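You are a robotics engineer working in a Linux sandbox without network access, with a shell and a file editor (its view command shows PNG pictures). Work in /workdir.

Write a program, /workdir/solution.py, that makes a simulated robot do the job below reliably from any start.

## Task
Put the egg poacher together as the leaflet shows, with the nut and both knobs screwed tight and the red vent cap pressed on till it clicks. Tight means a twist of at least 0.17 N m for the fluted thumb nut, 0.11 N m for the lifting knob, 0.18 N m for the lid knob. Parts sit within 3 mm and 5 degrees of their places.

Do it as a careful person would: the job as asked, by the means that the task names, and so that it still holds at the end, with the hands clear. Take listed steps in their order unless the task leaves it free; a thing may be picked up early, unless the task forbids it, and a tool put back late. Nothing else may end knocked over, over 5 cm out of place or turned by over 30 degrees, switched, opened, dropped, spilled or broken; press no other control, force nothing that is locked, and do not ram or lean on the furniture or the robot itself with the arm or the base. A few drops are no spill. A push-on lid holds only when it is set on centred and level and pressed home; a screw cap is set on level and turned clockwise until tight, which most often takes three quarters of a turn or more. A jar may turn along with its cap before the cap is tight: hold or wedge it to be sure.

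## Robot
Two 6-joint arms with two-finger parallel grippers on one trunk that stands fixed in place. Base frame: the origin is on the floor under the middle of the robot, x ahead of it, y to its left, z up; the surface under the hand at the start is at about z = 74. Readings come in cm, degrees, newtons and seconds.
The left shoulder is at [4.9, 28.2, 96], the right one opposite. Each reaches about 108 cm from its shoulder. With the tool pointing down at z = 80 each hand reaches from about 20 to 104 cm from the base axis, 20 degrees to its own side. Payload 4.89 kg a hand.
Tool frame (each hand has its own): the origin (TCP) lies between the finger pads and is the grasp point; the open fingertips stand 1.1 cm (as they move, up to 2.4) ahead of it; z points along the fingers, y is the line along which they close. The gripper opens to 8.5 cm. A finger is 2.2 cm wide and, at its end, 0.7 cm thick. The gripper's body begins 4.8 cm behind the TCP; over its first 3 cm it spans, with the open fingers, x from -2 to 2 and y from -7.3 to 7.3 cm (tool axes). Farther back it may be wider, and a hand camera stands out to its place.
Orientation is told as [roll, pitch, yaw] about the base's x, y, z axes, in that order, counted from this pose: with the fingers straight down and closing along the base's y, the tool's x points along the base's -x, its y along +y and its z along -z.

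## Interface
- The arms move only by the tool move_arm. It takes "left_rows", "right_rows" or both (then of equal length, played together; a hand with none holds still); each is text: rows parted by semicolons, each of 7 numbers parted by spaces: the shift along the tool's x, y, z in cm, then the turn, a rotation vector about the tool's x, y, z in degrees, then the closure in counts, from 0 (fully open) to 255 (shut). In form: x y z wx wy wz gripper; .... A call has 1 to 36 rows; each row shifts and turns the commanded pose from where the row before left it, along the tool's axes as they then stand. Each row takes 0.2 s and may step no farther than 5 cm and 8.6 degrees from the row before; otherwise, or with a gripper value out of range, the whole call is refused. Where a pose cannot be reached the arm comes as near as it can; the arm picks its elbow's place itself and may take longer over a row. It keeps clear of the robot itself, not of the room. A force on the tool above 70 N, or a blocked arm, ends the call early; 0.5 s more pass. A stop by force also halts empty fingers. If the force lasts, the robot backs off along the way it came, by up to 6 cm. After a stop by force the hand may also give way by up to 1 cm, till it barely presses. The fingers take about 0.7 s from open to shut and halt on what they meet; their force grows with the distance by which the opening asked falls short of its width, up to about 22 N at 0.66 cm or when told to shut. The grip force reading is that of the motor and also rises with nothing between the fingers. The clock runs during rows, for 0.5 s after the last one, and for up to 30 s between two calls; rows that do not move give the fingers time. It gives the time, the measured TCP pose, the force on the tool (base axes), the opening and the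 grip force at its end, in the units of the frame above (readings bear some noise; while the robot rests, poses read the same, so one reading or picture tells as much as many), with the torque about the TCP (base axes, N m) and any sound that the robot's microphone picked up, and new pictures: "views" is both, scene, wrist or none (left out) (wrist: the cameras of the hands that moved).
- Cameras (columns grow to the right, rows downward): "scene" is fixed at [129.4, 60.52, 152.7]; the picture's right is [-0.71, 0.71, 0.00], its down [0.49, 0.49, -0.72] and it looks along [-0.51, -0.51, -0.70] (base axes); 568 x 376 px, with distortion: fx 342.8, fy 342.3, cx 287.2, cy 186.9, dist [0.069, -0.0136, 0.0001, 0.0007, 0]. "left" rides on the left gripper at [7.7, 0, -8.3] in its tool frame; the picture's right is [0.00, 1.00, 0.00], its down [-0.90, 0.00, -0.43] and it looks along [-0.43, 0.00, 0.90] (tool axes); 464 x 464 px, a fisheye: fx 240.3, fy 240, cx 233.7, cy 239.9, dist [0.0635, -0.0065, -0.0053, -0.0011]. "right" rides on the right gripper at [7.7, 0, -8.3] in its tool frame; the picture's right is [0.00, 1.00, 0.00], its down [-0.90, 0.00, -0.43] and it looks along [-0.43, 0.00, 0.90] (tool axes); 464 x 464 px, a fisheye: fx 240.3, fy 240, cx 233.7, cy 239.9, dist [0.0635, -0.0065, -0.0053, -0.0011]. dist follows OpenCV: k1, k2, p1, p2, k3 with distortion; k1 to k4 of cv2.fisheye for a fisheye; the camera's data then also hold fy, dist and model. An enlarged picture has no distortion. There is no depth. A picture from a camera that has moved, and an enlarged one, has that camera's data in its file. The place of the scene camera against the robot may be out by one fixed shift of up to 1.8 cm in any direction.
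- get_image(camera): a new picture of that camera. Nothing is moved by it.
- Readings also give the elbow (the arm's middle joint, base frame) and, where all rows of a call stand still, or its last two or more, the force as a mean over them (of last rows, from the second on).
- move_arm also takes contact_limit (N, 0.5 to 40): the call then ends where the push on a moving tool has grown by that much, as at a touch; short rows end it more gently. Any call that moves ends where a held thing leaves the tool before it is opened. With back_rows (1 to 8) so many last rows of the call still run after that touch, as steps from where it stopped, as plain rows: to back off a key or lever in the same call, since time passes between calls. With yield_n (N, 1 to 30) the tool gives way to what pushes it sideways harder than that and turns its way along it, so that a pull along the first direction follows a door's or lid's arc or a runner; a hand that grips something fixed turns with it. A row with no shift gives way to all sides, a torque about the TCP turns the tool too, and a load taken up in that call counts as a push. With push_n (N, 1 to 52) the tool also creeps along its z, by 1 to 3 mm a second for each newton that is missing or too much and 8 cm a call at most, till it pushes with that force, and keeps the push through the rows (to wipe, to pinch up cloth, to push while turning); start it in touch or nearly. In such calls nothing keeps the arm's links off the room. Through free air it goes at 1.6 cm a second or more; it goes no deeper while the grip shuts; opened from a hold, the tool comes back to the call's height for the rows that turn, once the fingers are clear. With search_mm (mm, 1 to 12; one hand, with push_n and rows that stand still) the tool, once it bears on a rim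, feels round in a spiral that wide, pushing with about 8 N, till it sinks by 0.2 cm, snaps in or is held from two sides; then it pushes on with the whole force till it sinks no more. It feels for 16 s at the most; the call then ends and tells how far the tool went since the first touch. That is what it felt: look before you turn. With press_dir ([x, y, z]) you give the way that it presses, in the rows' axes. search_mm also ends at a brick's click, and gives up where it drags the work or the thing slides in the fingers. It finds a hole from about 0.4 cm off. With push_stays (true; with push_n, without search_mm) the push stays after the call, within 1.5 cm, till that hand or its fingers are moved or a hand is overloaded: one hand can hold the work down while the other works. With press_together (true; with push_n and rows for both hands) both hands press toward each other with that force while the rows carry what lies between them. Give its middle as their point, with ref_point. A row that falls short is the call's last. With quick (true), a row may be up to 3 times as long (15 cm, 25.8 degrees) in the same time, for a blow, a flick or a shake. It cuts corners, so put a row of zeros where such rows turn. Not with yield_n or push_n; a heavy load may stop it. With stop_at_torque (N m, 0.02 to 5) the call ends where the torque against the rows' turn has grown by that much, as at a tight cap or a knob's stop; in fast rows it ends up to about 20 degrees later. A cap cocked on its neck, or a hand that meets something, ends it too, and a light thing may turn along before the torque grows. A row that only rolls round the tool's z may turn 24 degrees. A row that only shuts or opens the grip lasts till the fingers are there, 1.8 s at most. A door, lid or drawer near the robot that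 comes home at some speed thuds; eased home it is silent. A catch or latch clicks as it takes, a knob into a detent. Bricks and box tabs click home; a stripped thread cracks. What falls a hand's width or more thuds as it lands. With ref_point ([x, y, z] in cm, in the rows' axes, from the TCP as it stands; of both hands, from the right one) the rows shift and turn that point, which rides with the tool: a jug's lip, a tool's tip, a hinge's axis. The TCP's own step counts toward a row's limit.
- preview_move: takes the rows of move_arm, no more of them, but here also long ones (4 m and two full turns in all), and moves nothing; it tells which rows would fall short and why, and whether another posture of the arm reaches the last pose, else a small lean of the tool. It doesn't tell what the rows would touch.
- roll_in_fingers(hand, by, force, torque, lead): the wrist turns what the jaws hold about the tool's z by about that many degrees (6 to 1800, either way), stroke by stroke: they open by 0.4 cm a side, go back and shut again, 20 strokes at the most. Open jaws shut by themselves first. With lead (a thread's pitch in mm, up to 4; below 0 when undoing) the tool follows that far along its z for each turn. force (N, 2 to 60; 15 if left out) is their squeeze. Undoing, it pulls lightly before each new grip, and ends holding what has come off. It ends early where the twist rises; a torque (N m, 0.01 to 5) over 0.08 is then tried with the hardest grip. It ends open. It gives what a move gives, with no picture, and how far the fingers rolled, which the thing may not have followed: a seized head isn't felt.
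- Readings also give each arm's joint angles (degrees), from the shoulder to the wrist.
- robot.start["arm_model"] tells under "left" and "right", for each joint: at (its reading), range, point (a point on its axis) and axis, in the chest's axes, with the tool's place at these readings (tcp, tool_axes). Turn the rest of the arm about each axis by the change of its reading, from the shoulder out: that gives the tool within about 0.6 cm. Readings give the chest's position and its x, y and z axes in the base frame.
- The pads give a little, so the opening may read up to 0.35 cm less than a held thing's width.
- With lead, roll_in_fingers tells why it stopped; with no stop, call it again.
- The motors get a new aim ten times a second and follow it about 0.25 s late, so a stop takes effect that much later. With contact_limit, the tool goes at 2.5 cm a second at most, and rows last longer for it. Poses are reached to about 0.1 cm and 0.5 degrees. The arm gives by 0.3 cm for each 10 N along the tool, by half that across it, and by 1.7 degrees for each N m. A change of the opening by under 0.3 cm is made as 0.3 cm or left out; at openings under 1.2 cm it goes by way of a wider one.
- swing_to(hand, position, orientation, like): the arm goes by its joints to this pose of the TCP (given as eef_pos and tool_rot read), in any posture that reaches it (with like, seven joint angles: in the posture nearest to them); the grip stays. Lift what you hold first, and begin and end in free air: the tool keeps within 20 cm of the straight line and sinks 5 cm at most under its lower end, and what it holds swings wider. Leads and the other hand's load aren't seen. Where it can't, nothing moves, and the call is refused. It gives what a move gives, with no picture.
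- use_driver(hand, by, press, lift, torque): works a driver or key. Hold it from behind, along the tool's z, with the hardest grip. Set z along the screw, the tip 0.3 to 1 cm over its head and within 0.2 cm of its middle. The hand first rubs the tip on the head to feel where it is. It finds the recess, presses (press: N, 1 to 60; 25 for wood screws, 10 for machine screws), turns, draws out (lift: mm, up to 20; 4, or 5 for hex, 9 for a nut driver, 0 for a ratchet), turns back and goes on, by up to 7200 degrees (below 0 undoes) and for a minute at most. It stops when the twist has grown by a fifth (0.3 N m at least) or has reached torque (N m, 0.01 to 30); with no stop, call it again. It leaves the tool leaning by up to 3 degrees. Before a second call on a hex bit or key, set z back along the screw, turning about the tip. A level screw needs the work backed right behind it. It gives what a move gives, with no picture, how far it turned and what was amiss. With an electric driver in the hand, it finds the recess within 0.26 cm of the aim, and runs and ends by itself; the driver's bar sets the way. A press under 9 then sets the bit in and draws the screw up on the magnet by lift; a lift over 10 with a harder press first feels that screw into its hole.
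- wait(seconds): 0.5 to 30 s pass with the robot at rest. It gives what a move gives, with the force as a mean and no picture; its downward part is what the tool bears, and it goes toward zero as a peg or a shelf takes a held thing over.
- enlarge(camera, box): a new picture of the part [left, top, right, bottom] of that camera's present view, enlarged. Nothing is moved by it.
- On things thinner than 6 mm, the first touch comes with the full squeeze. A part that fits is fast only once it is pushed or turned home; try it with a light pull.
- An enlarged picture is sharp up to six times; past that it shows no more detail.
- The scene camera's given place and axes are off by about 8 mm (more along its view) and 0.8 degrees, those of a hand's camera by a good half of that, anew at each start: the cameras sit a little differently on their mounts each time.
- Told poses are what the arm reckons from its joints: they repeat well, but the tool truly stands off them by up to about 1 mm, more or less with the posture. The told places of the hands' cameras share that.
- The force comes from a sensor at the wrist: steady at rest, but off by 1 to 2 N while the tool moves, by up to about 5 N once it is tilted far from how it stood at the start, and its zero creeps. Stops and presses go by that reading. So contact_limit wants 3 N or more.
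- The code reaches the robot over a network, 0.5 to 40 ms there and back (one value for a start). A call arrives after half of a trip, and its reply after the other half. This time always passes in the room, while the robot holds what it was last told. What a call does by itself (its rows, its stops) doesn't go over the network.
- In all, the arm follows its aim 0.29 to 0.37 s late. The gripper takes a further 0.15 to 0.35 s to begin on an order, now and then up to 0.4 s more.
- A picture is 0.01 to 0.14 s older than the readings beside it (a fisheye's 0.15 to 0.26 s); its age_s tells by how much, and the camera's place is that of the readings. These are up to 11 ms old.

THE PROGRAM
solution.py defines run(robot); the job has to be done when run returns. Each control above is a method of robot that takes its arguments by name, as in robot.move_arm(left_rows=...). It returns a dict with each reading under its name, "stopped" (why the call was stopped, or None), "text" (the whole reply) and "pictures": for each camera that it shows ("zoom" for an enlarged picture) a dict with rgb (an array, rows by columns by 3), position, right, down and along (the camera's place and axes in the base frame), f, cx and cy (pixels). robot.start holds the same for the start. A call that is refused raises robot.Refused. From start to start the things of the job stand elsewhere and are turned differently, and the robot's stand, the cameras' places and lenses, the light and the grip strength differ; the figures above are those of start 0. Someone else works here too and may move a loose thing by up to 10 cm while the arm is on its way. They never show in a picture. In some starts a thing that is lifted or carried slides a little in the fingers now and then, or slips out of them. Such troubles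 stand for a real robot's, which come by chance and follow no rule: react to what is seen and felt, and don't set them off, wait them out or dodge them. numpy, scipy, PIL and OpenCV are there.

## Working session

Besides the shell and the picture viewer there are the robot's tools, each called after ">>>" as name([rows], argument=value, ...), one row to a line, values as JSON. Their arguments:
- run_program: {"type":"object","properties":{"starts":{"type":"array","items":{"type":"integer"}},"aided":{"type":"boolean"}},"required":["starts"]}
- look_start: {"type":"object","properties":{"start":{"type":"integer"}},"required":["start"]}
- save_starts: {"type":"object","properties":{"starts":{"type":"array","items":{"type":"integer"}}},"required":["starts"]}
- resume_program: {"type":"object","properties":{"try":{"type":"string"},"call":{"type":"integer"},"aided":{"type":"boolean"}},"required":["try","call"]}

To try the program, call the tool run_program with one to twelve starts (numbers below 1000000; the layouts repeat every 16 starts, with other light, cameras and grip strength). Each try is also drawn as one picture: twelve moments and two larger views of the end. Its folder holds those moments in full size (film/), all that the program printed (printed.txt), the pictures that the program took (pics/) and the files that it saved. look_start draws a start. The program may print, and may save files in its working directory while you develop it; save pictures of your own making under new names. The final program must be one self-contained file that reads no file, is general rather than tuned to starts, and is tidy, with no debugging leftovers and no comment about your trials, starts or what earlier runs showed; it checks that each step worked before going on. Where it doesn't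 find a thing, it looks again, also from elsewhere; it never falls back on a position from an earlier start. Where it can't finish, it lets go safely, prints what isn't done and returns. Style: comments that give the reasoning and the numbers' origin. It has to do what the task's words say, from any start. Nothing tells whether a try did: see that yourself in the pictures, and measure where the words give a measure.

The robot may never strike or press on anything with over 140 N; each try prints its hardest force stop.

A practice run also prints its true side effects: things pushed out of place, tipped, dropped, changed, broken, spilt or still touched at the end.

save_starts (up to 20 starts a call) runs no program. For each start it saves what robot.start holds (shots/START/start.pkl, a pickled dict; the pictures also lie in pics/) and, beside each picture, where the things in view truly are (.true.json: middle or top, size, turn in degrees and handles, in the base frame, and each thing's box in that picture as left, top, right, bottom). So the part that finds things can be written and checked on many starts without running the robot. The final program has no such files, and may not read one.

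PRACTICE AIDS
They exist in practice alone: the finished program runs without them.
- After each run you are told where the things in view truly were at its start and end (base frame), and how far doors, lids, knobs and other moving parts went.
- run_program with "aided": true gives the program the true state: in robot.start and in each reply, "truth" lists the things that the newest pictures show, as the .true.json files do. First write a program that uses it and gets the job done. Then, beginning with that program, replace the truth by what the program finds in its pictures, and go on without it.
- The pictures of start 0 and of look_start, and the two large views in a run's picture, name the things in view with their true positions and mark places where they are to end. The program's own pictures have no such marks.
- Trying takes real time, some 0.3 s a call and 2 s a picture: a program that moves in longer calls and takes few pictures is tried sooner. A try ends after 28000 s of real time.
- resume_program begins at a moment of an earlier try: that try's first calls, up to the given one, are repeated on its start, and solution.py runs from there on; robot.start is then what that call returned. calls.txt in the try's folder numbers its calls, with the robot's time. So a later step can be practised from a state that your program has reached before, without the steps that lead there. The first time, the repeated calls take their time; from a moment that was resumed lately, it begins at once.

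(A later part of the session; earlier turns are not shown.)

```bash
cd /workdir; cat src/60_work.py src/70_fit.py
```

```text
# ----------------------------------------------------------------------------
# Moving about, and finding out where things are
# ----------------------------------------------------------------------------

# TCP places (x, y to the hand's own side, height over the table) that together
# show all that the arms reach; the later ones are for a second look.
LOOKOUTS = [(60, 12, 36), (84, 12, 32), (84, 42, 32), (58, 45, 34)]
MORE_LOOKOUTS = [(45, 30, 38), (72, 28, 33), (72, 0, 34), (72, 58, 33), (90, 28, 31), (42, 55, 36)]
LEAST_SCORE = 0.55       # a part in plain view scores over 0.7 by its colours
LEAST_SHARE = 0.42       # and shows edges along over half its outline; a wrong one seldom 0.4

Finding = namedtuple("Finding", "merit part hand view")


class Surveyor(Planner):
    def rest_pose(self, hand):
        """Out to its own side and high, where it hides nothing and leaves the other hand the table."""
        return tool_pose((48, math.copysign(58, hand.arm.shoulder[1]), self.table + 38), 0)

    def load_of(self, hand):
        if not hand.part:
            return None
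        balls = hand.part.kind.balls.copy()
        balls[:, :3] = apply(inv(hand.hold), balls[:, :3])
        return balls

    def rest(self, hand):
        if gap(hand.pose, self.rest_pose(hand))[0] > 3:
            self.drive(hand, self.rest_pose(hand), hand.opening)

    def travel(self, hand, goal, opening=None):
        """Brings a hand to goal by a free way; the other one makes room first."""
        for other in self.hands:
            if other is not hand:
                self.rest(other)
        self.drive(hand, goal, hand.opening if opening is None else opening)

    def drive(self, hand, goal, opening):
        way = self.way(hand, hand.pose, goal, max(opening, hand.opening), [hand.part], self.load_of(hand))
        if way is None:
            raise Trouble("there is no free way")
        if not hand.part:
            hand.set_closure(opening)
        hand.tare = None
        reply = hand.play(paced(way, 3.0 if hand.part else 4.0), still=2)
        if reply["stopped"]:
            raise Trouble(f"the {hand.name} arm was stopped: {reply['stopped']}")

    def viewpoint(self, hand, point, yaw, lean, distance):
        """The tool's pose that has point in the middle of the picture."""
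        pose = tool_pose((0, 0, 0), yaw, lean)
        camera = pose @ hand.camera
        return shift(*(point - distance * camera[:3, 2] - camera[:3, 3])) @ pose

    def heading_to(self, hand, point):
        return math.degrees(math.atan2(*(point - hand.arm.shoulder)[1::-1]))

    def go_to_see(self, point, distance, hands=None, first_yaw=0):
        """Brings a camera about that far from point, looking nearly straight down; gives its hand."""
        options = []
        for hand in hands or self.hands:
            angles = list(itertools.product(first_yaw + np.array([0, 35, -35, 70, -70]), (0, -12, 12, 24)))
            poses = np.array([self.viewpoint(hand, point, self.heading_to(hand, point) + a, lean, distance) for a, lean in angles])
            costs = self.pose_costs(hand, poses, FULL_OPENING) + [abs(a - first_yaw) / 150 + abs(lean) / 30 for a, lean in angles]
            options += [(cost + flat_gap(hand.pose, pose) / 100, hand, pose) for cost, pose in zip(costs, poses) if np.isfinite(cost)]
        if not options:
            raise Trouble("no camera can be brought there")
        _, hand, pose = min(options, key=lambda option: option[0])
        self.travel(hand, pose, FULL_OPENING)
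        return hand

    def lookouts(self, places):
        """Visits these lookouts with each hand, as far as it can."""
        for hand in self.hands:
            for x, y, height in places:
                pose = tool_pose((x, math.copysign(y, hand.arm.shoulder[1]), self.table + height), 0)
                if np.isfinite(self.pose_costs(hand, pose[None], FULL_OPENING)[0]):
                    self.travel(hand, pose, FULL_OPENING)
                    yield hand

    def on_table(self, view, pose):
        """The pose moved along the line of sight till it stands on the table."""
        way = pose[:3, 3] - view.pose[:3, 3]
        return level(*(pose[:3, 3] + way * (self.table - pose[2, 3]) / way[2]), yaw_of(pose))

    def scan(self, hand, view, kinds, known):
        """Takes a close look at whatever resembles one of kinds and is not a known part."""
        hues, findings = HueMap(view, self.table), []
        for kind in kinds:
            for score, _, pose in hues.sightings(kind, COUNTS[kind] + 1):
                part = Part(kind, pose)
                sure = known + [finding.part for finding in findings if finding.merit > 0.6]
                if score < LEAST_SCORE or any(other.covers(part.middle) for other in sure):
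                    continue
                turns = range(0, 360, 45) if kind is PAN else [0]      # its bracket may lie anywhere around it
                close = hand.close_up(np.vstack([apply(pose @ turn(z=a), kind.shape.corners) for a in turns]), 1.5)
                pose, share = identify(kind, close, pose)
                if share > LEAST_SHARE:
                    findings.append(Finding(score * share, Part(kind, self.on_table(close, pose)), hand, close))
        return findings

    def survey(self):
        """Finds every part and the leaflet, and calibrates both hand cameras."""
        self.parts = [Part(UNSEEN, shift(z=self.table))]
        views, findings, chosen = [], [], []
        for places in (LOOKOUTS, MORE_LOOKOUTS):
            for hand in self.lookouts(places):
                views.append(hand.picture())
                findings += self.scan(hand, views[-1], COUNTS, [f.part for f in findings if f.merit > 0.6])
            chosen = []
            for finding in sorted(findings, key=lambda f: -f.merit):
                part = finding.part
                if (sum(c.part.kind is part.kind for c in chosen) < COUNTS[part.kind]
                        and not any(c.part.covers(part.middle) or part.covers(c.part.middle) for c in chosen)):
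                    chosen.append(finding)
            missing = [kind.name for kind, count in COUNTS.items() if sum(c.part.kind is kind for c in chosen) < count]
            if not missing:
                break
        else:
            raise Trouble("not found: " + ", ".join(missing))
        self.parts = [Part(LEAFLET, find_leaflet(views, self.table))] + [finding.part for finding in chosen]

        self.table = float(np.mean([self.calibrate(hand) for hand in self.hands[::-1]]))
        for view in views:
            hand = min(self.hands, key=lambda h: np.linalg.norm(view.told[:3, 3] - h.arm.shoulder))
            view.pose = view.told @ hand.mount
        self.the(LEAFLET).pose = find_leaflet(views, self.table)
        for _, part, hand, view in chosen:
            view.pose = view.told @ hand.mount
            part.pose, _ = identify(part.kind, view, level(*part.pose[:2, 3], self.table, yaw_of(part.pose)))
            part.pose, _ = locate(part.kind, [view], self.on_table(view, part.pose), 0.5)
        corners = np.vstack([apply(part.pose, part.kind.shape.corners)[:, :2] for part in self.parts if part.kind is not LEAFLET])
        self.bare = corners[ConvexHull(corners).vertices]

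    def calibrate(self, hand):
        """Measures how the camera sits on its mount, by looking at one part
        from five sides. Gives the height of the part's foot: the table's."""
        orbit = [(-110, 0, 1.15), (-55, 20, 0.9), (0, -20, 1.1), (55, 15, 0.9), (110, 0, 1.15)]
        tours = []
        for part in self.parts:
            if part.kind in (PLATE, CUP, LID):
                heading, distance = self.heading_to(hand, part.middle), 20 + part.kind.shape.radius
                poses = np.array([self.viewpoint(hand, part.middle, heading + a, lean, distance * k) for a, lean, k in orbit])
                costs = self.pose_costs(hand, poses, FULL_OPENING)
                tours.append((np.minimum(costs, 3).sum() + 2 * (part.kind is LID), part, poses[np.isfinite(costs)]))
        for _, part, poses in sorted(tours, key=lambda tour: tour[0]):
            views = []
            for pose in poses:
                self.travel(hand, pose, FULL_OPENING)
                views.append(hand.close_up(apply(part.pose, part.kind.shape.corners), 2.0))
            if len(views) >= 3:
                mount, pose, share = fit_mount(part.kind.shape, views, part.pose)
                if share > 0.7:
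                    hand.mount = mount
                    return pose[2, 3]
        raise Trouble(f"the {hand.name} camera could not be calibrated")

    def views_of(self, hand, part, margin, focus=None):
        """Close-ups of a part and of a spot on it; the parts in front of it become blinds."""
        if hand.part:
            hand.part.pose = hand.held_pose
        corners = apply(part.pose, part.look.shape.corners)
        views = [hand.close_up(corners, margin)] + ([] if focus is None else [hand.close_up(focus[None])])
        eye, probes = views[0].pose[:3, 3], corners[::len(corners) // 150 + 1]
        for other in self.parts:
            if other is not part and (other.kind, part.look) != (HANDLE, HANDLED_PAN):
                back = inv(other.pose)
                for solid in other.kind.shape.solids:
                    if solid.hides(apply(back, probes), apply(back, eye), 0.3).any():
                        for view in views:
                            view.blinds.append((solid, other.pose))
        return views

    def measure(self, hand, part, span=1.2, sweep=0.0, focus=None):
        """Corrects the pose of a part that stands where it was, or near by."""
        pose, share = locate(part.look, self.views_of(hand, part, span, focus), part.pose, span, sweep)
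        if share < LEAST_SHARE:
            part.lost = True
            raise Trouble(f"the {part.kind.name} is not where it was")
        part.move(pose)

    def searching(self, point):
        """Brings a camera over point from several sides, then over the whole table."""
        for distance, yaw in ((32, 0), (38, 70), (38, -70)):
            try:
                yield self.go_to_see(point, distance, first_yaw=yaw)
            except Trouble:
                continue
        yield from self.lookouts(LOOKOUTS)

    def find_again(self, part):
        """Looks for a loose part that was moved or has fallen."""
        known = [other for other in self.parts if other is not part and (other.kind is part.kind or not other.loose)]
        for hand in self.searching(part.middle):
            for _, found, _, view in sorted(self.scan(hand, hand.picture(), [part.kind], known), key=lambda f: -f.merit):
                pose, share = locate(part.kind, [view], found.pose, 0.5)
                if share > LEAST_SHARE + 0.1:
                    part.pose, part.lost = pose, False
                    return
        raise Trouble(f"the {part.kind.name} was not found again")

    def find_pan_again(self):
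        """Looks for the pan by its edges, since what is in it changes its colours."""
        pan = self.the(PAN)
        for hand in self.searching(pan.middle):
            turned = [pan.pose @ turn(z=a) for a in range(-90, 91, 4)]
            pan.move(search(pan.look.shape, [hand.picture()], turned, 12, 0.5, 80))
            pose, share = locate(pan.look, self.views_of(hand, pan, 1.5), pan.pose, 1.5, 180)
            if share > LEAST_SHARE + 0.1:
                pan.move(pose)
                for part in self.parts:
                    part.lost &= part.loose
                return
        raise Trouble("the pan was not found again")


# ----------------------------------------------------------------------------
# Handling: taking a part, seeing how it lies in the fingers, setting it down
# ----------------------------------------------------------------------------

def in_fingers(hold):
    """How a held part can stray: it slides along the pads and swings about the
    line through them; across them it can only seem to move."""
    x, y, z = hold[:3, :3].T
    swing = np.r_[np.cross(apply(hold, (0, 0, 1)), y) * math.radians(1), y]
    return np.array([np.r_[0.15 * x, 0, 0, 0], np.r_[0.15 * z, 0, 0, 0], 1.5 * swing,
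                     np.r_[0.03 * y, 0, 0, 0], np.r_[0, 0, 0, 0.5 * z]]).T


class Handler(Surveyor):
    def take(self, part, hand, grip):
        """Grips a part, sees how it lies in the fingers, and lifts it clear."""
        kind, planned = part.kind, part.pose
        self.travel(hand, planned @ grip.hold @ shift(z=-BACK_OFF), grip.opening)
        self.measure(hand, part, sweep=180 if kind in (CUP, LID, NUT, LIFTING_KNOB) else 10)
        far, angle = gap(planned, part.pose)
        if angle > 35 or (far > 0.5 or angle > 4) and self.table_costs(hand, part, part.pose, [grip])[0] == np.inf:
            raise Trouble(f"the {kind.name} needs another grip")
        tool = part.pose @ grip.hold
        self.grasp(hand, part, grip, tool)
        # The fingers have centred the part, and turned it if it has flats.
        views = self.views_of(hand, part, 0.7)
        pose, share = locate(kind, views, part.pose, 0.5, 25 * (kind is PLATE))
        if share > LEAST_SHARE:
            part.pose = pose
        hand.part, hand.grip, hand.hold, hand.origin = part, grip, inv(part.pose) @ hand.pose, part.pose
        hand.bias = inv(part.pose) @ fit(kind.shape, views, part.pose, in_fingers(hand.hold))[0]
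        hand.line(tool @ shift(z=-BACK_OFF), 0.8)
        self.check_hold(hand)

    def grasp(self, hand, part, grip, tool):
        """Comes in along the fingers and shuts them; backs out if they meet anything or nothing."""
        hand.settle(tool @ shift(z=1 - BACK_OFF))
        if not hand.line(tool, 0.5, contact_limit=TOUCH + 2)["stopped"] and gap(hand.pose, tool)[0] < 0.5:
            if gap(hand.pose, tool)[0] > 0.15:
                hand.settle(tool)
            hand.move_fingers(0)
            # The pads give by up to 0.35 cm, and a cup gripped across its rim gives too.
            if 0.92 * grip.width - 0.35 < hand.opening < grip.width + 0.35:
                return
            hand.move_fingers(grip.opening)
        hand.line(tool @ shift(z=-BACK_OFF), 0.8)
        part.lost = True
        raise Trouble(f"the {part.kind.name} was not gripped")

    def check_hold(self, hand):
        if hand.part and hand.opening < 0.6 * hand.grip.width:
            part, hand.part, hand.tare = hand.part, None, None
            part.pose, part.lost = level(*hand.held_pose[:2, 3], self.table, yaw_of(part.pose)), True
            raise Trouble(f"the {part.kind.name} has slipped out of the fingers")

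    def see_hold(self, hand):
        """Sees how the held part lies now; gives by how much it has slid (cm).
        The same fit was made as it was taken, so the fit's own error cancels."""
        self.check_hold(hand)
        part, expected = hand.part, hand.held_pose
        views = self.views_of(hand, part, 1.0)
        pose, share = locate(part.kind, views, expected @ hand.bias, 1.0, 0, in_fingers(hand.hold))
        if share < LEAST_SHARE - 0.1:
            return np.inf
        pose = pose @ inv(hand.bias)
        hand.hold = inv(pose) @ hand.pose
        return np.linalg.norm(apply(pose, part.kind.shape.corners) - apply(expected, part.kind.shape.corners), axis=1).max()

    def lower(self, hand, goal, height, beyond=0.25):
        """Lowers the held part from height above goal till it touches; gives the height that is left."""
        hand.tare = None
        hand.settle(raised(goal @ hand.hold, height))
        self.check_hold(hand)
        hand.tare = hand.force
        hand.line(raised(hand.aim, -height - beyond), max(0.1, (height + beyond) / 35), contact_limit=TOUCH)
        self.check_hold(hand)
        return hand.held_pose[2, 3] - goal[2, 3]

    def let_go(self, hand, back):
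        """Opens without pressing, and draws the hand away to the pose back."""
        hand.part.pose = hand.held_pose
        if hand.tare is not None and hand.push > 3:
            hand.line(raised(hand.aim, -GIVE[2] * (1 - hand.push)))
        hand.move_fingers(hand.grip.opening)
        hand.part = hand.tare = None
        hand.line(back, 0.8, still=1)

    def put_down(self, hand, pose):
        """Sets the held part on the table at pose, by touch."""
        part = hand.part
        self.travel(hand, pose @ hand.hold @ shift(z=-BACK_OFF))
        self.see_hold(hand)
        if self.lower(hand, pose, 1.5, 0.4) > 1.3:
            hand.line(pose @ hand.hold @ shift(z=-BACK_OFF))
            raise Trouble("something lies on the spot")
        self.let_go(hand, hand.pose @ shift(z=-BACK_OFF))
        part.pose = level(*part.pose[:2, 3], self.table, yaw_of(part.pose))
        self.measure(hand, part, sweep=10)
```

```bash
cd /workdir; cat src/80_job.py; cat dev/hook.py dev/tr.py dev/lg.sh dev/ed.py dev/tp.py
```

```text
# ----------------------------------------------------------------------------
# The job
# ----------------------------------------------------------------------------

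# pitch (cm) is measured; tight (N m) is the task's. The trivet and the lid would
# turn along, so they are pressed down (N) while the thread runs and as it tightens.
Thread = namedtuple("Thread", "pitch tight running_push tightening_push")
# seats are poses in the frame of the part named by on. The part is brought in
# rise cm above its seat and can first touch entry cm above it. It is in if it
# comes to rest between the heights rests; a tapered cup then drops by itself.
Step = namedtuple("Step", "kind on seats rise entry rests thread", defaults=[(-0.25, 0.25), None])


def any_turn(x, z):
    return [level(x, 0, z, a) for a in ALL_ROUND]


CUP_STEP = Step(CUP, PLATE, [level(0, 0, -2.3, a) @ shift(HOLE_RING) for a in HOLES], 8.0, 3.2, (-0.25, 0.6))
STEPS = [
    Step(HANDLE, PAN, [HANDLE_SEAT], 4.5, 2.4),
    Step(NUT, PAN, any_turn(13.6, 6.2), 3.5, 0.8, (0.4, 1.0), Thread(0.11, 0.17, 2, 2)),
    Step(TRIVET, PAN, [level(0, 0, 0.4, a) for a in (0, 120, 240)], 8.5, 6.7),
    Step(PLATE, TRIVET, [level(0, 0, 3.25, a) for a in (0, 90, 180, 270)], 5.5, 3.4),
    Step(LIFTING_KNOB, PLATE, any_turn(0, 1.85), 4.0, 0.8, (0.4, 1.0), Thread(0.12, 0.11, 8, 18)),
    CUP_STEP, CUP_STEP, CUP_STEP, CUP_STEP,
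    Step(LID, PAN, [level(0, 0, 6.3, VENT)], 4.0, 0.9),
    Step(GUARD, LID, any_turn(0, 4.82), 5.0, 2.1),
    Step(LID_KNOB, LID, any_turn(0, 6.02), 4.0, 0.9, (0.3, 1.0), Thread(0.12, 0.18, 11, 24)),
    Step(CAP, LID, any_turn(6.0, 3.02), 4.0, 1.1, (-0.2, 1.25)),
]
STEP_OF = {step.kind: step for step in STEPS}
SEATED = 0.25            # cm; the task allows 0.3
MOST_SLIDE = 0.45        # cm; a part that has slid farther is set down and taken anew
MOST_SHIFT, MOST_TURN = 0.15, 2.5        # half of what the task allows
ROLL_A_ROW = 20          # degrees; 24 are allowed
ATTEMPTS = 6


class Fitter(Handler):
    def place_of(self, kind):
        """Where a part sits in the finished poacher."""
        step = STEP_OF.get(kind)
        return self.place_of(step.on) @ step.seats[0] if step else self.the(PAN).pose

    def goal_of(self, step):
        poses = self.place_of(step.on) @ np.array(step.seats)
        free = [p for p in poses if not any(r.kind is step.kind and flat_gap(r.pose, p) < 2 for r in self.the(step.on).riders)]
        return Goal(np.array(free), step.rise, step.thread is not None)

    def shut_in(self, kind):
        """The loose parts that this one, in its place, would touch or make hard to grip."""
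        later = self.supposing([p for p in self.parts if p.kind is not kind] + [Part(kind, self.place_of(kind))])
        for part in self.parts:
            if part.loose and part.kind is not kind:
                apart = later.the(kind).distance(apply(part.pose, part.kind.shape.corners)).min()
                if apart < 1.5 or (apart < 15 and later.ease(part) > max(2.5, self.ease(part) + 0.3)):
                    yield part

    def aside(self, part):
        return self.detour(part, part.pose, self.goal_of(STEP_OF[part.kind]))

    def next_move(self, step):
        """The part to move next for this step, the move, and whether it ends in the part's place."""
        for part in self.shut_in(step.kind) if step.kind in (HANDLE, LID) else []:
            if move := self.aside(part):
                return part, move, False
        goal = self.goal_of(step)
        parts = [part for part in self.parts if part.kind is step.kind and part.loose]
        if not parts:
            raise Trouble('none left')
        moves = [(part, move, True) for part in parts if (move := self.direct(part, part.pose, goal))]
        moves = moves or [(part, move, False) for part in parts if (move := self.aside(part))]
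        if moves:
            return min(moves, key=lambda option: option[1].cost)
        for other in sorted(self.parts, key=lambda other: flat_gap(other.pose, parts[0].pose)):
            if other.loose and other is not parts[0] and flat_gap(other.pose, parts[0].pose) < 30:
                without = self.supposing([part for part in self.parts if part is not other])
                if without.ease(parts[0]) < np.inf and (move := self.aside(other)):
                    return other, move, False
        raise Trouble(f"no way was found to bring the {step.kind.name} in")

    def fetch(self, step):
        """Takes a part for this step with a grip that fits; gives the hand and the seat."""
        for _ in range(8):
            part, move, final = self.next_move(step)
            self.take(part, move.hand, move.grip)
            if final:
                return move.hand, inv(self.place_of(step.on)) @ move.goal
            self.put_down(move.hand, move.goal)
        raise Trouble(f"the {step.kind.name} could not be brought within reach")

    def look_pose(self, hand, kind, hover):
        """From where the hand sees the seat. The handle hides the pins below it and
        the lid the whole pan, so these two are held to one side."""
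        if kind is HANDLE:
            poses = np.array([hover @ shift(y=y) for y in (5, -5)])
        elif kind is LID:
            axis = level(*self.the(PAN).pose[:3, 3])
            aside = shift(*(-10 * hover[:3, 0] * [1, 1, 0] + 8 * UP)) @ hover
            poses = np.array([axis @ turn(z=a) @ inv(axis) @ aside for a in sorted(range(-180, 180, 30), key=abs)])
        else:
            return hover
        costs = self.pose_costs(hand, poses, hand.opening, [hand.part], self.load_of(hand))
        return poses[np.argmin(costs + 0.15 * np.arange(len(poses)))]

    def insert(self, hand, step, seat):
        """Lines the held part up with its seat by sight, and lowers it in. What
        catches on a rim is tried again, in the end a little to each side."""
        kind, base = step.kind, self.the(step.on)
        for x, y in ((0, 0), (0, 0), (0.12, 0), (-0.12, 0), (0, 0.12), (0, -0.12)):
            self.travel(hand, self.look_pose(hand, kind, raised(base.pose @ seat @ hand.hold, step.rise)))
            if self.see_hold(hand) > MOST_SLIDE:
                raise Trouble(f"the {kind.name} has slid in the fingers")
            before = base.pose
            self.measure(hand, base, 1.0, 0, (base.pose @ seat)[:3, 3] + min(step.entry, 2.4) * UP)
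            if kind is LID:      # the bit of rim in view only shows that the pan is still there
                base.move(before)
            goal = shift(x, y) @ base.pose @ seat
            if kind in (HANDLE, LID):
                self.travel(hand, raised(goal @ hand.hold, step.rise))
            left = self.lower(hand, goal, step.entry + 0.4)
            # A long part that catches at one end swings in the fingers before the push grows.
            swung = kind.shape.radius > 3 and MOST_SLIDE < self.see_hold(hand) < np.inf
            if step.rests[0] < left < step.rests[1] and not swung:
                return
            hand.line(raised(hand.pose, step.rise - left), 0.5)
            if swung:
                raise Trouble(f"the {kind.name} caught and swung in the fingers")
        raise Trouble(f"the {kind.name} does not go in")

    def free_roll(self, hand, way):
        """How far the wrist can roll from here, clockwise (way 1) or back (-1)."""
        angles = np.arange(5, 340, 5)
        poses = np.array([hand.aim @ turn(z=way * a) for a in angles])
        q, ok = hand.arm.solve(poses)
        ok &= self.arm_room(hand, q, hand.grip.opening, [hand.part]) > LEAST_ROOM
        return 5 * int(np.argmin(np.r_[ok, False]))

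    def regrip(self, hand, tool):
        """Opens, rolls back as far as the wrist can by whole flats, and shuts again about tool."""
        period = hand.part.kind.period or 5
        unloaded = raised(hand.aim, GIVE[2] * hand.push)
        hand.play([unloaded])
        hand.move_fingers(hand.grip.opening)
        hand.tare = None
        angle = self.free_roll(hand, -1) // period * period
        rows = math.ceil(angle / ROLL_A_ROW)
        hand.play([hand.aim @ turn(z=-angle * k / rows) for k in range(1, rows + 1)], still=1)
        hand.settle(tool_pose(tool, yaw_of(hand.pose)))
        hand.tare, zero = hand.force, hand.torque[2]
        hand.move_fingers(0)
        self.check_hold(hand)
        return zero

    def screw(self, hand, step, seat):
        """Runs a nut or knob down its thread, stroke by stroke, and tightens it."""
        thread, part = step.thread, hand.part
        start = hand.held_pose
        axis = level(*start[:3, 3])
        # The first stroke goes about the part's own axis, however it lies in the fingers.
        first = raised(hand.aim, GIVE[2] * (hand.push - min(thread.running_push, 5)))
        angles = np.arange(8, self.free_roll(hand, 1), 8)
        hand.play([first] + [axis @ level(0, 0, -thread.pitch * a / 360, -a) @ inv(axis) @ first for a in angles],
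                  stop_at_torque=0.12)
        self.check_hold(hand)
        lift = hand.grip.hold[2, 3]
        home = (self.the(step.on).pose @ seat)[2, 3] + lift
        height = hand.held_pose[2, 3] + lift
        hand.hold = hand.grip.hold
        for _ in range(20):
            zero = self.regrip(hand, (*axis[:2, 3], max(height, home)))
            pressed = raised(hand.aim, -GIVE[2] * thread.running_push)
            angle = self.free_roll(hand, 1)
            angles = np.linspace(0, angle, math.ceil(angle / ROLL_A_ROW) + 1)
            reply = hand.play([pressed] + [pressed @ level(0, 0, thread.pitch * a / 360, a) for a in angles],
                              stop_at_torque=min(0.65 * thread.tight, 0.09))
            height = hand.pose[2, 3]
            if reply["stopped"] or height < home + 0.05:
                if self.free_roll(hand, 1) < 45:
                    zero = self.regrip(hand, (*axis[:2, 3], max(height, home)))
                if self.tighten(hand, thread, zero):
                    if height > home + SEATED + 0.1:
                        raise Trouble(f"the {part.kind.name} is stuck above its seat")
                    return
        raise Trouble(f"the {part.kind.name} does not get tight")

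    def tighten(self, hand, thread, zero):
        """Turns on by small steps, reading the twist at rest, till it is well over
        the task's figure: the reading is uncertain by 0.03 N m."""
        aim = raised(hand.aim, GIVE[2] * (hand.push - thread.tightening_push))
        twists = []
        for angle in range(0, 42, 3):
            hand.play([aim @ turn(z=angle)], still=2)
            twists.append(hand.torque[2] - zero)
            if twists[-1] > thread.tight + 0.06:
                return True
        if hand.part.kind is NUT and max(twists) > 0.1:
            # The fingers slip on the nut at about this twist; this control squeezes harder.
            hand.play([raised(hand.aim, GIVE[2] * hand.push)])
            hand.heard, hand.tare = "", None
            hand.call("roll_in_fingers", hand=hand.name, by=120, lead=10 * thread.pitch, torque=thread.tight + 0.08)
            hand.tare = hand.force
            return "torque asked for" in hand.heard
        return max(twists) > thread.tight + 0.035

    def press_cap(self, hand, goal):
        """Presses the cap home with the shut fingertips, harder by steps, till it clicks."""
        ahead = tip_ahead(0) + CAP.shape.corners[:, 2].max()
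        tool = tool_pose(goal[:3, 3] + ahead * UP, yaw_of(hand.pose))
        hand.move_fingers(0)
        hand.settle(raised(tool, 1.6))
        hand.tare = hand.force
        hand.line(tool, 0.1, contact_limit=TOUCH)
        # Push fits take up to 45 N.
        for force in (12, 22, 32, 42, 50):
            if "click" in hand.heard:
                break
            hand.line(raised(hand.aim, GIVE[2] * (hand.push - force)), 0.1, still=2)
        left = hand.pose[2, 3] - tool[2, 3]
        hand.line(raised(hand.pose, 3), 0.4)
        hand.tare = None
        if "click" not in hand.heard or left > SEATED:
            raise Trouble("the vent cap did not click")

    def do_step(self, step):
        hand, seat = self.fetch(step)
        part, base = hand.part, self.the(step.on)
        hand.heard = ""
        self.insert(hand, step, seat)
        if step.thread:
            self.screw(hand, step, seat)
        self.let_go(hand, raised(hand.pose, 5))
        part.seat = seat if step.kind is CUP else step.seats[0]
        part.pose, part.base = base.pose @ part.seat, base
        base.riders.append(part)
        if step.kind is NUT:
            base.look = HANDLED_PAN
        if step.kind is CAP:
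            self.press_cap(hand, part.pose)
        for _ in range(4):
            correction = self.inspect(part)
            if correction is None:
                return
            self.adjust(part, correction)

    def inspect(self, part):
        """Looks at a fitted part from above. Gives the shift and turn that would set
        it straight, or None if it is. With a knob that is the part which it holds
        fast: tightening may have turned that along."""
        kind, base, pan = part.kind, part.base, self.the(PAN)
        judged = base if kind in (LIFTING_KNOB, LID_KNOB) else part
        hand = self.go_to_see(judged.middle if kind is HANDLE else np.r_[judged.pose[:2, 3], judged.middle[2]], 20 + judged.kind.shape.radius)
        if self.the(LID).loose:
            self.measure(hand, pan, 1.0)
        if base is not pan:
            self.measure(hand, base, 1.0, 180 * (judged is base))
        pose, share = locate(kind, self.views_of(hand, part, 1.0), part.pose, 0.8, 180 if STEP_OF[kind].thread else 10)
        if share < LEAST_SHARE or flat_gap(pose, base.pose @ part.seat) > 0.5:
            base.riders.remove(part)
            part.base, part.lost = None, True
            raise Trouble(f"the {kind.name} is not in its place")
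        part.pose = pose
        place = judged.base.pose @ judged.seat if kind in (CUP, PLATE) else self.place_of(judged.kind)
        angle = wrap(yaw_of(place) - yaw_of(judged.pose), judged.kind.period or 360)
        # Only the trivet and the lid have play enough to stand off their places.
        off = (place - judged.pose)[:2, 3] * (judged is base)
        if kind in (TRIVET, PLATE, LIFTING_KNOB, CUP, LID_KNOB) and (abs(angle) > MOST_TURN or np.linalg.norm(off) > MOST_SHIFT):
            return off, angle
        return None

    def adjust(self, part, correction):
        """Grips a seated part, lifts it a little with what hangs on it, and sets it straight."""
        off, angle = correction
        shares = np.linspace(0, 1, math.ceil(abs(angle) / 15) + 2)
        goal = Goal(np.array([shift(*off * k) @ part.pose @ turn(z=angle * k) for k in shares]), BACK_OFF, False)
        options = [(self.goal_costs(hand, part, grip, goal).max() + grip.cost + flat_gap(hand.pose, part.pose) / 50, hand, grip)
                   for hand in self.hands for grip in part.kind.grips if grip.fits and grip.cost < 0.8]
        cost, hand, grip = min(options, key=lambda option: option[0])
        if cost == np.inf:
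            return
        tools = goal.poses @ grip.hold
        self.travel(hand, tools[0] @ shift(z=-BACK_OFF), grip.opening)
        self.grasp(hand, part, grip, tools[0])
        hand.line(raised(tools[0], 0.25), 0.1)
        hand.play([pose for a, b in zip(tools, tools[1:]) for pose in straight(raised(a, 0.25), raised(b, 0.25), 0.1, 5)], still=1)
        hand.line(tools[-1], 0.1, still=1, contact_limit=TOUCH + 2)
        hand.move_fingers(grip.opening)
        hand.line(raised(hand.pose, BACK_OFF), 0.8)
        judged = part.base if STEP_OF[part.kind].thread else part
        judged.move(goal.poses[-1] @ inv(part.pose) @ judged.pose)

    def put_right(self):
        """Sets down what a hand still holds, and looks for what was missed."""
        for hand in self.hands:
            self.check_hold(hand)
            if hand.part:
                self.put_down(hand, hand.origin)
        if any(part.lost and not part.loose for part in self.parts):
            self.find_pan_again()
        for part in self.parts:
            if part.lost:
                self.find_again(part)

    def assemble(self):
        self.survey()
        for step in STEPS:
            for _ in range(ATTEMPTS):
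                try:
                    self.put_right()
                    self.do_step(step)
                    break
                except Trouble as trouble:
                    print(trouble)
            else:
                raise Trouble(f"the {step.kind.name} could not be fitted")


def run(robot):
    hands = [Hand(robot, name) for name in ("left", "right")]
    fitter = Fitter(hands, 74.0)
    try:
        fitter.assemble()
    except Trouble as trouble:
        print("Not done:", trouble)
    for hand in hands:
        fitter.rest(hand)

# ======================= DEV HOOK =======================
import sys, os, pickle, json, time
class Tap:
    def __init__(s, robot):
        s.r = robot; s.start = robot.start; s.Refused = robot.Refused; s.n = 0; s.log = open('log.txt', 'w', buffering=1); s.t = 0; s.rec = []
    def __getattr__(s, name):
        def f(**k):
            t0 = time.time()
            r = getattr(s.r, name)(**k); s.n += 1; s.t = r.get('t', s.t); s.last = r
            h = k.get('hand') or ('left' if 'left_rows' in k else 'right' if 'right_rows' in k else None)
            o = {a: b for a, b in k.items() if not a.endswith('_rows')}
            n = len(k[h + '_rows'].split(';')) if name == 'move_arm' else ''
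            x = ''
            if h: x = f"{h[0]} p{r[h+'_eef_pos']} r{r[h+'_tool_rot']} F{r[h+'_contact_force']} T{r[h+'_wrist_torque']} op{r[h+'_opening']}".replace(', ', ' ')
            extra = ''
            if name not in ('enlarge', 'get_image'):
                extra = ' | '.join(l for l in r['text'].split('\n') if l and not l.startswith(('left joints','right joints','left_', 'right_', 't:', 'chest', 'truth')))[:400]
            say(f"  #{s.n} t{s.t} {name}{n} {o or ''} {x} {extra}")
            s.rec.append((name, k, {a: ({c: {d: e for d, e in p.items() if d != 'rgb'} for c, p in b.items()} if a == 'pictures' else b) for a, b in r.items()}))
            return r
        return f
def say(*a):
    print(*a, file=TAP.log)
def pp(T): return f"({T[0,3]:.2f} {T[1,3]:.2f} {T[2,3]:.2f} y{yaw_of(T):.1f} t{tilt_of(T):.1f})"
def p6(T): return '[' + ' '.join(f'{v:.2f}' for v in six_of(T)) + ']'
KIND = {'poacher pan':PAN,'pan handle':HANDLE,'three-armed trivet':TRIVET,'cup plate':PLATE,'poaching cup':CUP,'poacher lid':LID,'finger guard':GUARD,'fluted thumb nut':NUT,'lifting knob':LIFTING_KNOB,'lid knob':LID_KNOB,'vent cap':CAP,'leaflet':LEAFLET}
def true_pose(t):
    k=KIND[t['name']];T=level(t['centre'][0],t['centre'][1],t['foot_top_z'][0],t['yaw'])
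    if k is PAN: return T@shift(-2.8)
    if k is HANDLE: return T@shift(-7.8)
    if k is TRIVET: return T@shift(0,-1.98)
    if k is LID: return T@turn(z=-90)
    if k is LEAFLET: return T@turn(z=-90)@shift(9.55)
    if k is LIFTING_KNOB: return T@turn(z=30)
    return T
def overlay(view, items, tag):
    im = cv2.convertScaleAbs(np.ascontiguousarray(view.rgb[:, :, ::-1]), alpha=1.3)
    for (shape, pose), col in zip(items, [(0,255,0),(255,0,255),(255,255,0),(0,255,255)]*4):
        for u in view.outline(shape, pose, 300)[1]: im[int(round(u[1])), int(round(u[0]))] = col
    cv2.putText(im, tag, (3, 14), 0, 0.5, (0, 255, 255), 1)
    cv2.imwrite(f'ov_{TAP.n:03d}_{tag.split()[0]}.jpg', im)
# tracing of the real program (dev only)
def wrapm(cls,name,before=None,after=None):
    f=getattr(cls,name)
    def g(self,*a,**k):
        if before: say(before(self,*a,**k))
        t0=time.time()
        try: r=f(self,*a,**k)
        except Trouble as e:
            if not getattr(e,'said',0): say('TROUBLE in',name,':',e);e.said=1
            raise
        if after: say(after(self,r,*a,**k),f'({time.time()-t0:.0f}s)')
        return r
    setattr(cls,name,g)
_locate=locate
def locate(kind,views,pose,span,sweep=0.0,sigma=UPRIGHT):
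    p,sh=_locate(kind,views,pose,span,sweep,sigma)
    who=sys._getframe(1).f_code.co_name
    if who=='measure': who=sys._getframe(2).f_code.co_name
    if who not in('identify','survey'):
        say('see',who,kind.name,pp(p),'moved',p6(inv(pose)@p),f'share {sh:.2f}')
        for i,v in enumerate(views): overlay(v,[(kind.shape,p)],f'{who}{i} {kind.name} {sh:.2f}')
    return p,sh
wrapm(Fitter,'survey',after=lambda W,r:f'SURVEY table {W.table:.2f} '+'; '.join(p.kind.name+pp(p.pose) for p in W.parts)+' mounts '+' '.join(p6(h.mount) for h in W.hands))
wrapm(Fitter,'scan',after=lambda W,r,*a:'scan '+' '.join(f'{f.part.kind.name}{pp(f.part.pose)}{f.merit:.2f}' for f in r))
wrapm(Fitter,'take',lambda W,p,h,g:f'TAKE {p.kind.name} {pp(p.pose)} {h.name} cost {g.cost:.1f} width {g.width} fits {g.fits}',lambda W,r,p,h,g:'hold vs grip '+p6(inv(g.hold)@h.hold)+' bias '+p6(h.bias))
wrapm(Fitter,'inspect',after=lambda W,r,p:f'INSPECT {p.kind.name} {p6(inv(p.base.pose@p.seat)@p.pose)} -> {r}');wrapm(Fitter,'adjust',lambda W,h,s:'ADJUST');wrapm(Fitter,'find_pan_again',lambda W:'FIND PAN')
wrapm(Fitter,'see_hold',after=lambda W,r,h:f'slid {r:.2f} hold vs grip '+p6(inv(h.grip.hold)@h.hold))
wrapm(Fitter,'put_down',lambda W,h,p:f'PUT {h.part.kind.name} {pp(p)}')
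wrapm(Fitter,'lower',after=lambda W,r,h,*a:f'LOWERED {h.part.kind.name} left {r:.2f} push {h.push:.1f}')
wrapm(Fitter,'screw',lambda W,h,*a:'SCREW')
wrapm(Fitter,'tighten',lambda W,h,t,z:f'TIGHTEN zero {z}',lambda W,r,*a:f'TIGHT {r}')
wrapm(Fitter,'find_again',lambda W,p:f'FIND {p.kind.name}',lambda W,r,p:f'FOUND {pp(p.pose)}')
wrapm(Fitter,'fetch');wrapm(Fitter,'insert');wrapm(Fitter,'press_cap',lambda *a:'PRESS')
_do=Fitter.do_step
def do_step(W,step):
    n=sum(p.base is not None for p in W.parts)
    say('STEP',n,step.kind.name,'call',TAP.n,'t',TAP.t)
    if not any(h.part for h in W.hands):
        pickle.dump(([(h.mount,h.closure,h.camera) for h in W.hands],[(p.kind.name,p.pose,p.base and W.parts.index(p.base)) for p in W.parts],W.table,W.bare),open(f'state_{TAP.n+BASE}.pkl','wb'))
    return _do(W,step)
Fitter.do_step=do_step
BASE=0
_run=run
def run(robot):
    global TAP,STEPS,BASE
    TAP=robot=Tap(robot)
    if 'arm_model' not in robot.start or robot.start['t']>0:
        f=open('/workdir/dev/resume.txt').read().split()[0];BASE=int(f.split('_')[-1][:-4])
        hs,ps,table,bare=pickle.load(open('/workdir/runs/'+f,'rb'))
        st=pickle.load(open(f"/workdir/shots/{int(f.split('start')[1].split('/')[0])%16}/start.pkl",'rb'))
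        now=robot.wait(seconds=0.5)
        pics={n:robot.get_image(camera=n)['pictures'][n] for n in('left','right')}
        robot.start={**st,**now,'pictures':pics}
        def survey(W):
            K={k.name:k for k in KIND.values()};W.table,W.bare=table,bare;W.parts=[Part(K[n],p) for n,p,b in ps]
            for p,(_,_,b) in zip(W.parts,ps):
                if b is not None: p.base=W.parts[b];p.base.riders.append(p);p.seat=min(STEP_OF[p.kind].seats[:4 if p.kind is CUP else 1],key=lambda s:flat_gap(p.base.pose@s,p.pose))
            if W.the(NUT).base: W.the(PAN).look=HANDLED_PAN
            W.bare=W.bare.reshape(-1,2)
            for h,(m,c,cam) in zip(W.hands,hs): h.mount,h.closure=m,c
        Fitter.survey=survey;STEPS=STEPS[sum(b is not None for _,_,b in ps):]
    _run(robot)
#!/bin/bash
# lg.sh run from to : trace lines between STEP from and STEP to
awk -v a="$2" -v b="$3" '/^STEP/{s=$2+0; on=(s>=a&&s<=b)} on' /workdir/runs/$1/log.txt | if [ -z "$4" ]; then grep -v "^  #"; else grep -v "enlarge\|get_image"; fi | cut -c1-${W:-170}
import os
os.chdir('/workdir')
def sub(p,a,b,new):
    s=open(p).read();i=s.index(a);j=s.index(b,i) if b else len(s)
    open(p,'w').write(s[:i]+new+s[j:])
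def rep(p,a,b):
    s=open(p).read();assert s.count(a)==1,(p,a,s.count(a));open(p,'w').write(s.replace(a,b))
from lib import *
from truth import *
import time
KIND={'poacher pan':PAN,'pan handle':HANDLE,'three-armed trivet':TRIVET,'cup plate':PLATE,'poaching cup':CUP,'poacher lid':LID,'finger guard':GUARD,'fluted thumb nut':NUT,'lifting knob':LIFTING_KNOB,'lid knob':LID_KNOB,'vent cap':CAP,'leaflet':LEAFLET}
def true_pose(t):
    k=KIND[t['name']];T=level(t['centre'][0],t['centre'][1],t['foot_top_z'][0],t['yaw'])
    if k is PAN: return T@shift(-2.8)
    if k is HANDLE: return T@shift(-7.8)
    if k is TRIVET: return T@shift(0,-1.98)
    if k is LID: return T@turn(z=-90)
    if k is LEAFLET: return T@turn(z=-90)@shift(9.55)
    if k is LIFTING_KNOB: return T@turn(z=30)
    return T
class FakeHand:
    part=None
    def __init__(s,n,d):
        s.name=n;s.arm=Arm(d['arm_model'][n],shift(0,0,96));s.pose=tool_pose((48,58*(1 if n=='left' else -1),112),0);s.posture=s.arm.solve(s.pose)[0]
def layout(s):
    d=start(s);W=Fitter([FakeHand(n,d) for n in('left','right')],74.)
    W.parts=[Part(KIND[t['name']],true_pose(t)) for t in truth(s)]
    W.bare=cv2.convexHull(np.vstack([apply(p.pose,p.kind.shape.corners)[:,:2] for p in W.parts if p.kind is not LEAFLET]).astype(np.float32)).reshape(-1,2)
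    return W
def pp(T): return f"({T[0,3]:.2f} {T[1,3]:.2f} {T[2,3]:.2f} y{yaw_of(T):.1f} t{tilt_of(T):.1f})"
def plot(W,f):
    im=np.full((620,480,3),255,np.uint8);px=lambda p:np.c_[(p[:,0]-5)*4,(80-p[:,1])*4].astype(np.int32)
    cv2.polylines(im,[px(W.bare.reshape(-1,2))],True,(200,200,200))
    for p in W.parts:
        for so in p.kind.shape.solids: cv2.polylines(im,[cv2.convexHull(px(apply(p.pose,so.corners)))],True,{CUP:(0,160,220),CAP:(0,0,255),LIFTING_KNOB:(255,0,0)}.get(p.kind,(0,0,0)))
    for h in W.hands: cv2.circle(im,tuple(map(int,px(h.arm.shoulder[None])[0])),92*4,(0,200,0))
    cv2.putText(im,str(f),(5,20),0,.7,(0,0,0));return im
def sim(s,W=None):
    W=W or layout(s);out=[];t0=time.time()
    def do(part,m,rise=None):
        h=m.hand;a=part.pose@m.grip.hold@shift(z=-BACK_OFF)
        b=m.goal@m.grip.hold;b=raised(b,rise) if rise else b@shift(z=-BACK_OFF)
        w1=W.way(h,h.pose,a,m.grip.opening)
        load=part.kind.balls.copy();load[:,:3]=apply(inv(m.grip.hold),load[:,:3])
        w2=W.way(h,a,b,m.grip.width,[part],load)
        part.pose=m.goal
        return f"{h.name[0].upper()}{round(m.grip.cost,1) or ''}"+('!w1' if w1 is None else '')+('!w2' if w2 is None else '')
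    for step in STEPS:
        txt=step.kind.name[:6]+':'
        for _ in range(8):
            try: part,m,final=W.next_move(step)
            except Trouble as e:
                part=[p for p in W.parts if p.kind is step.kind and p.loose][0];txt+='FAIL'+str(part.pose[:2,3].round());part.pose=W.goal_of(step).poses[0];final=True
            else: txt+=('' if part.kind is step.kind else '['+part.kind.name[:6]+']')+do(part,m,step.rise*final)+(f'({m.cost:.1f})' if m.cost>(3 if final else 6) else '')+'>'*(not final)
            if final: break
        else: txt+='LOOP'
        part.base=W.the(step.on);part.base.riders.append(part)
        if step.kind is not CUP: part.pose=part.base.pose@step.seats[0]
        if len(txt)>len(step.kind.name[:6])+4: out.append(txt)
    print(s,' '.join(out),f'{time.time()-t0:.0f}s',flush=True)
if __name__=='__main__':
    for s in map(int,sys.argv[1:]): sim(s)
```

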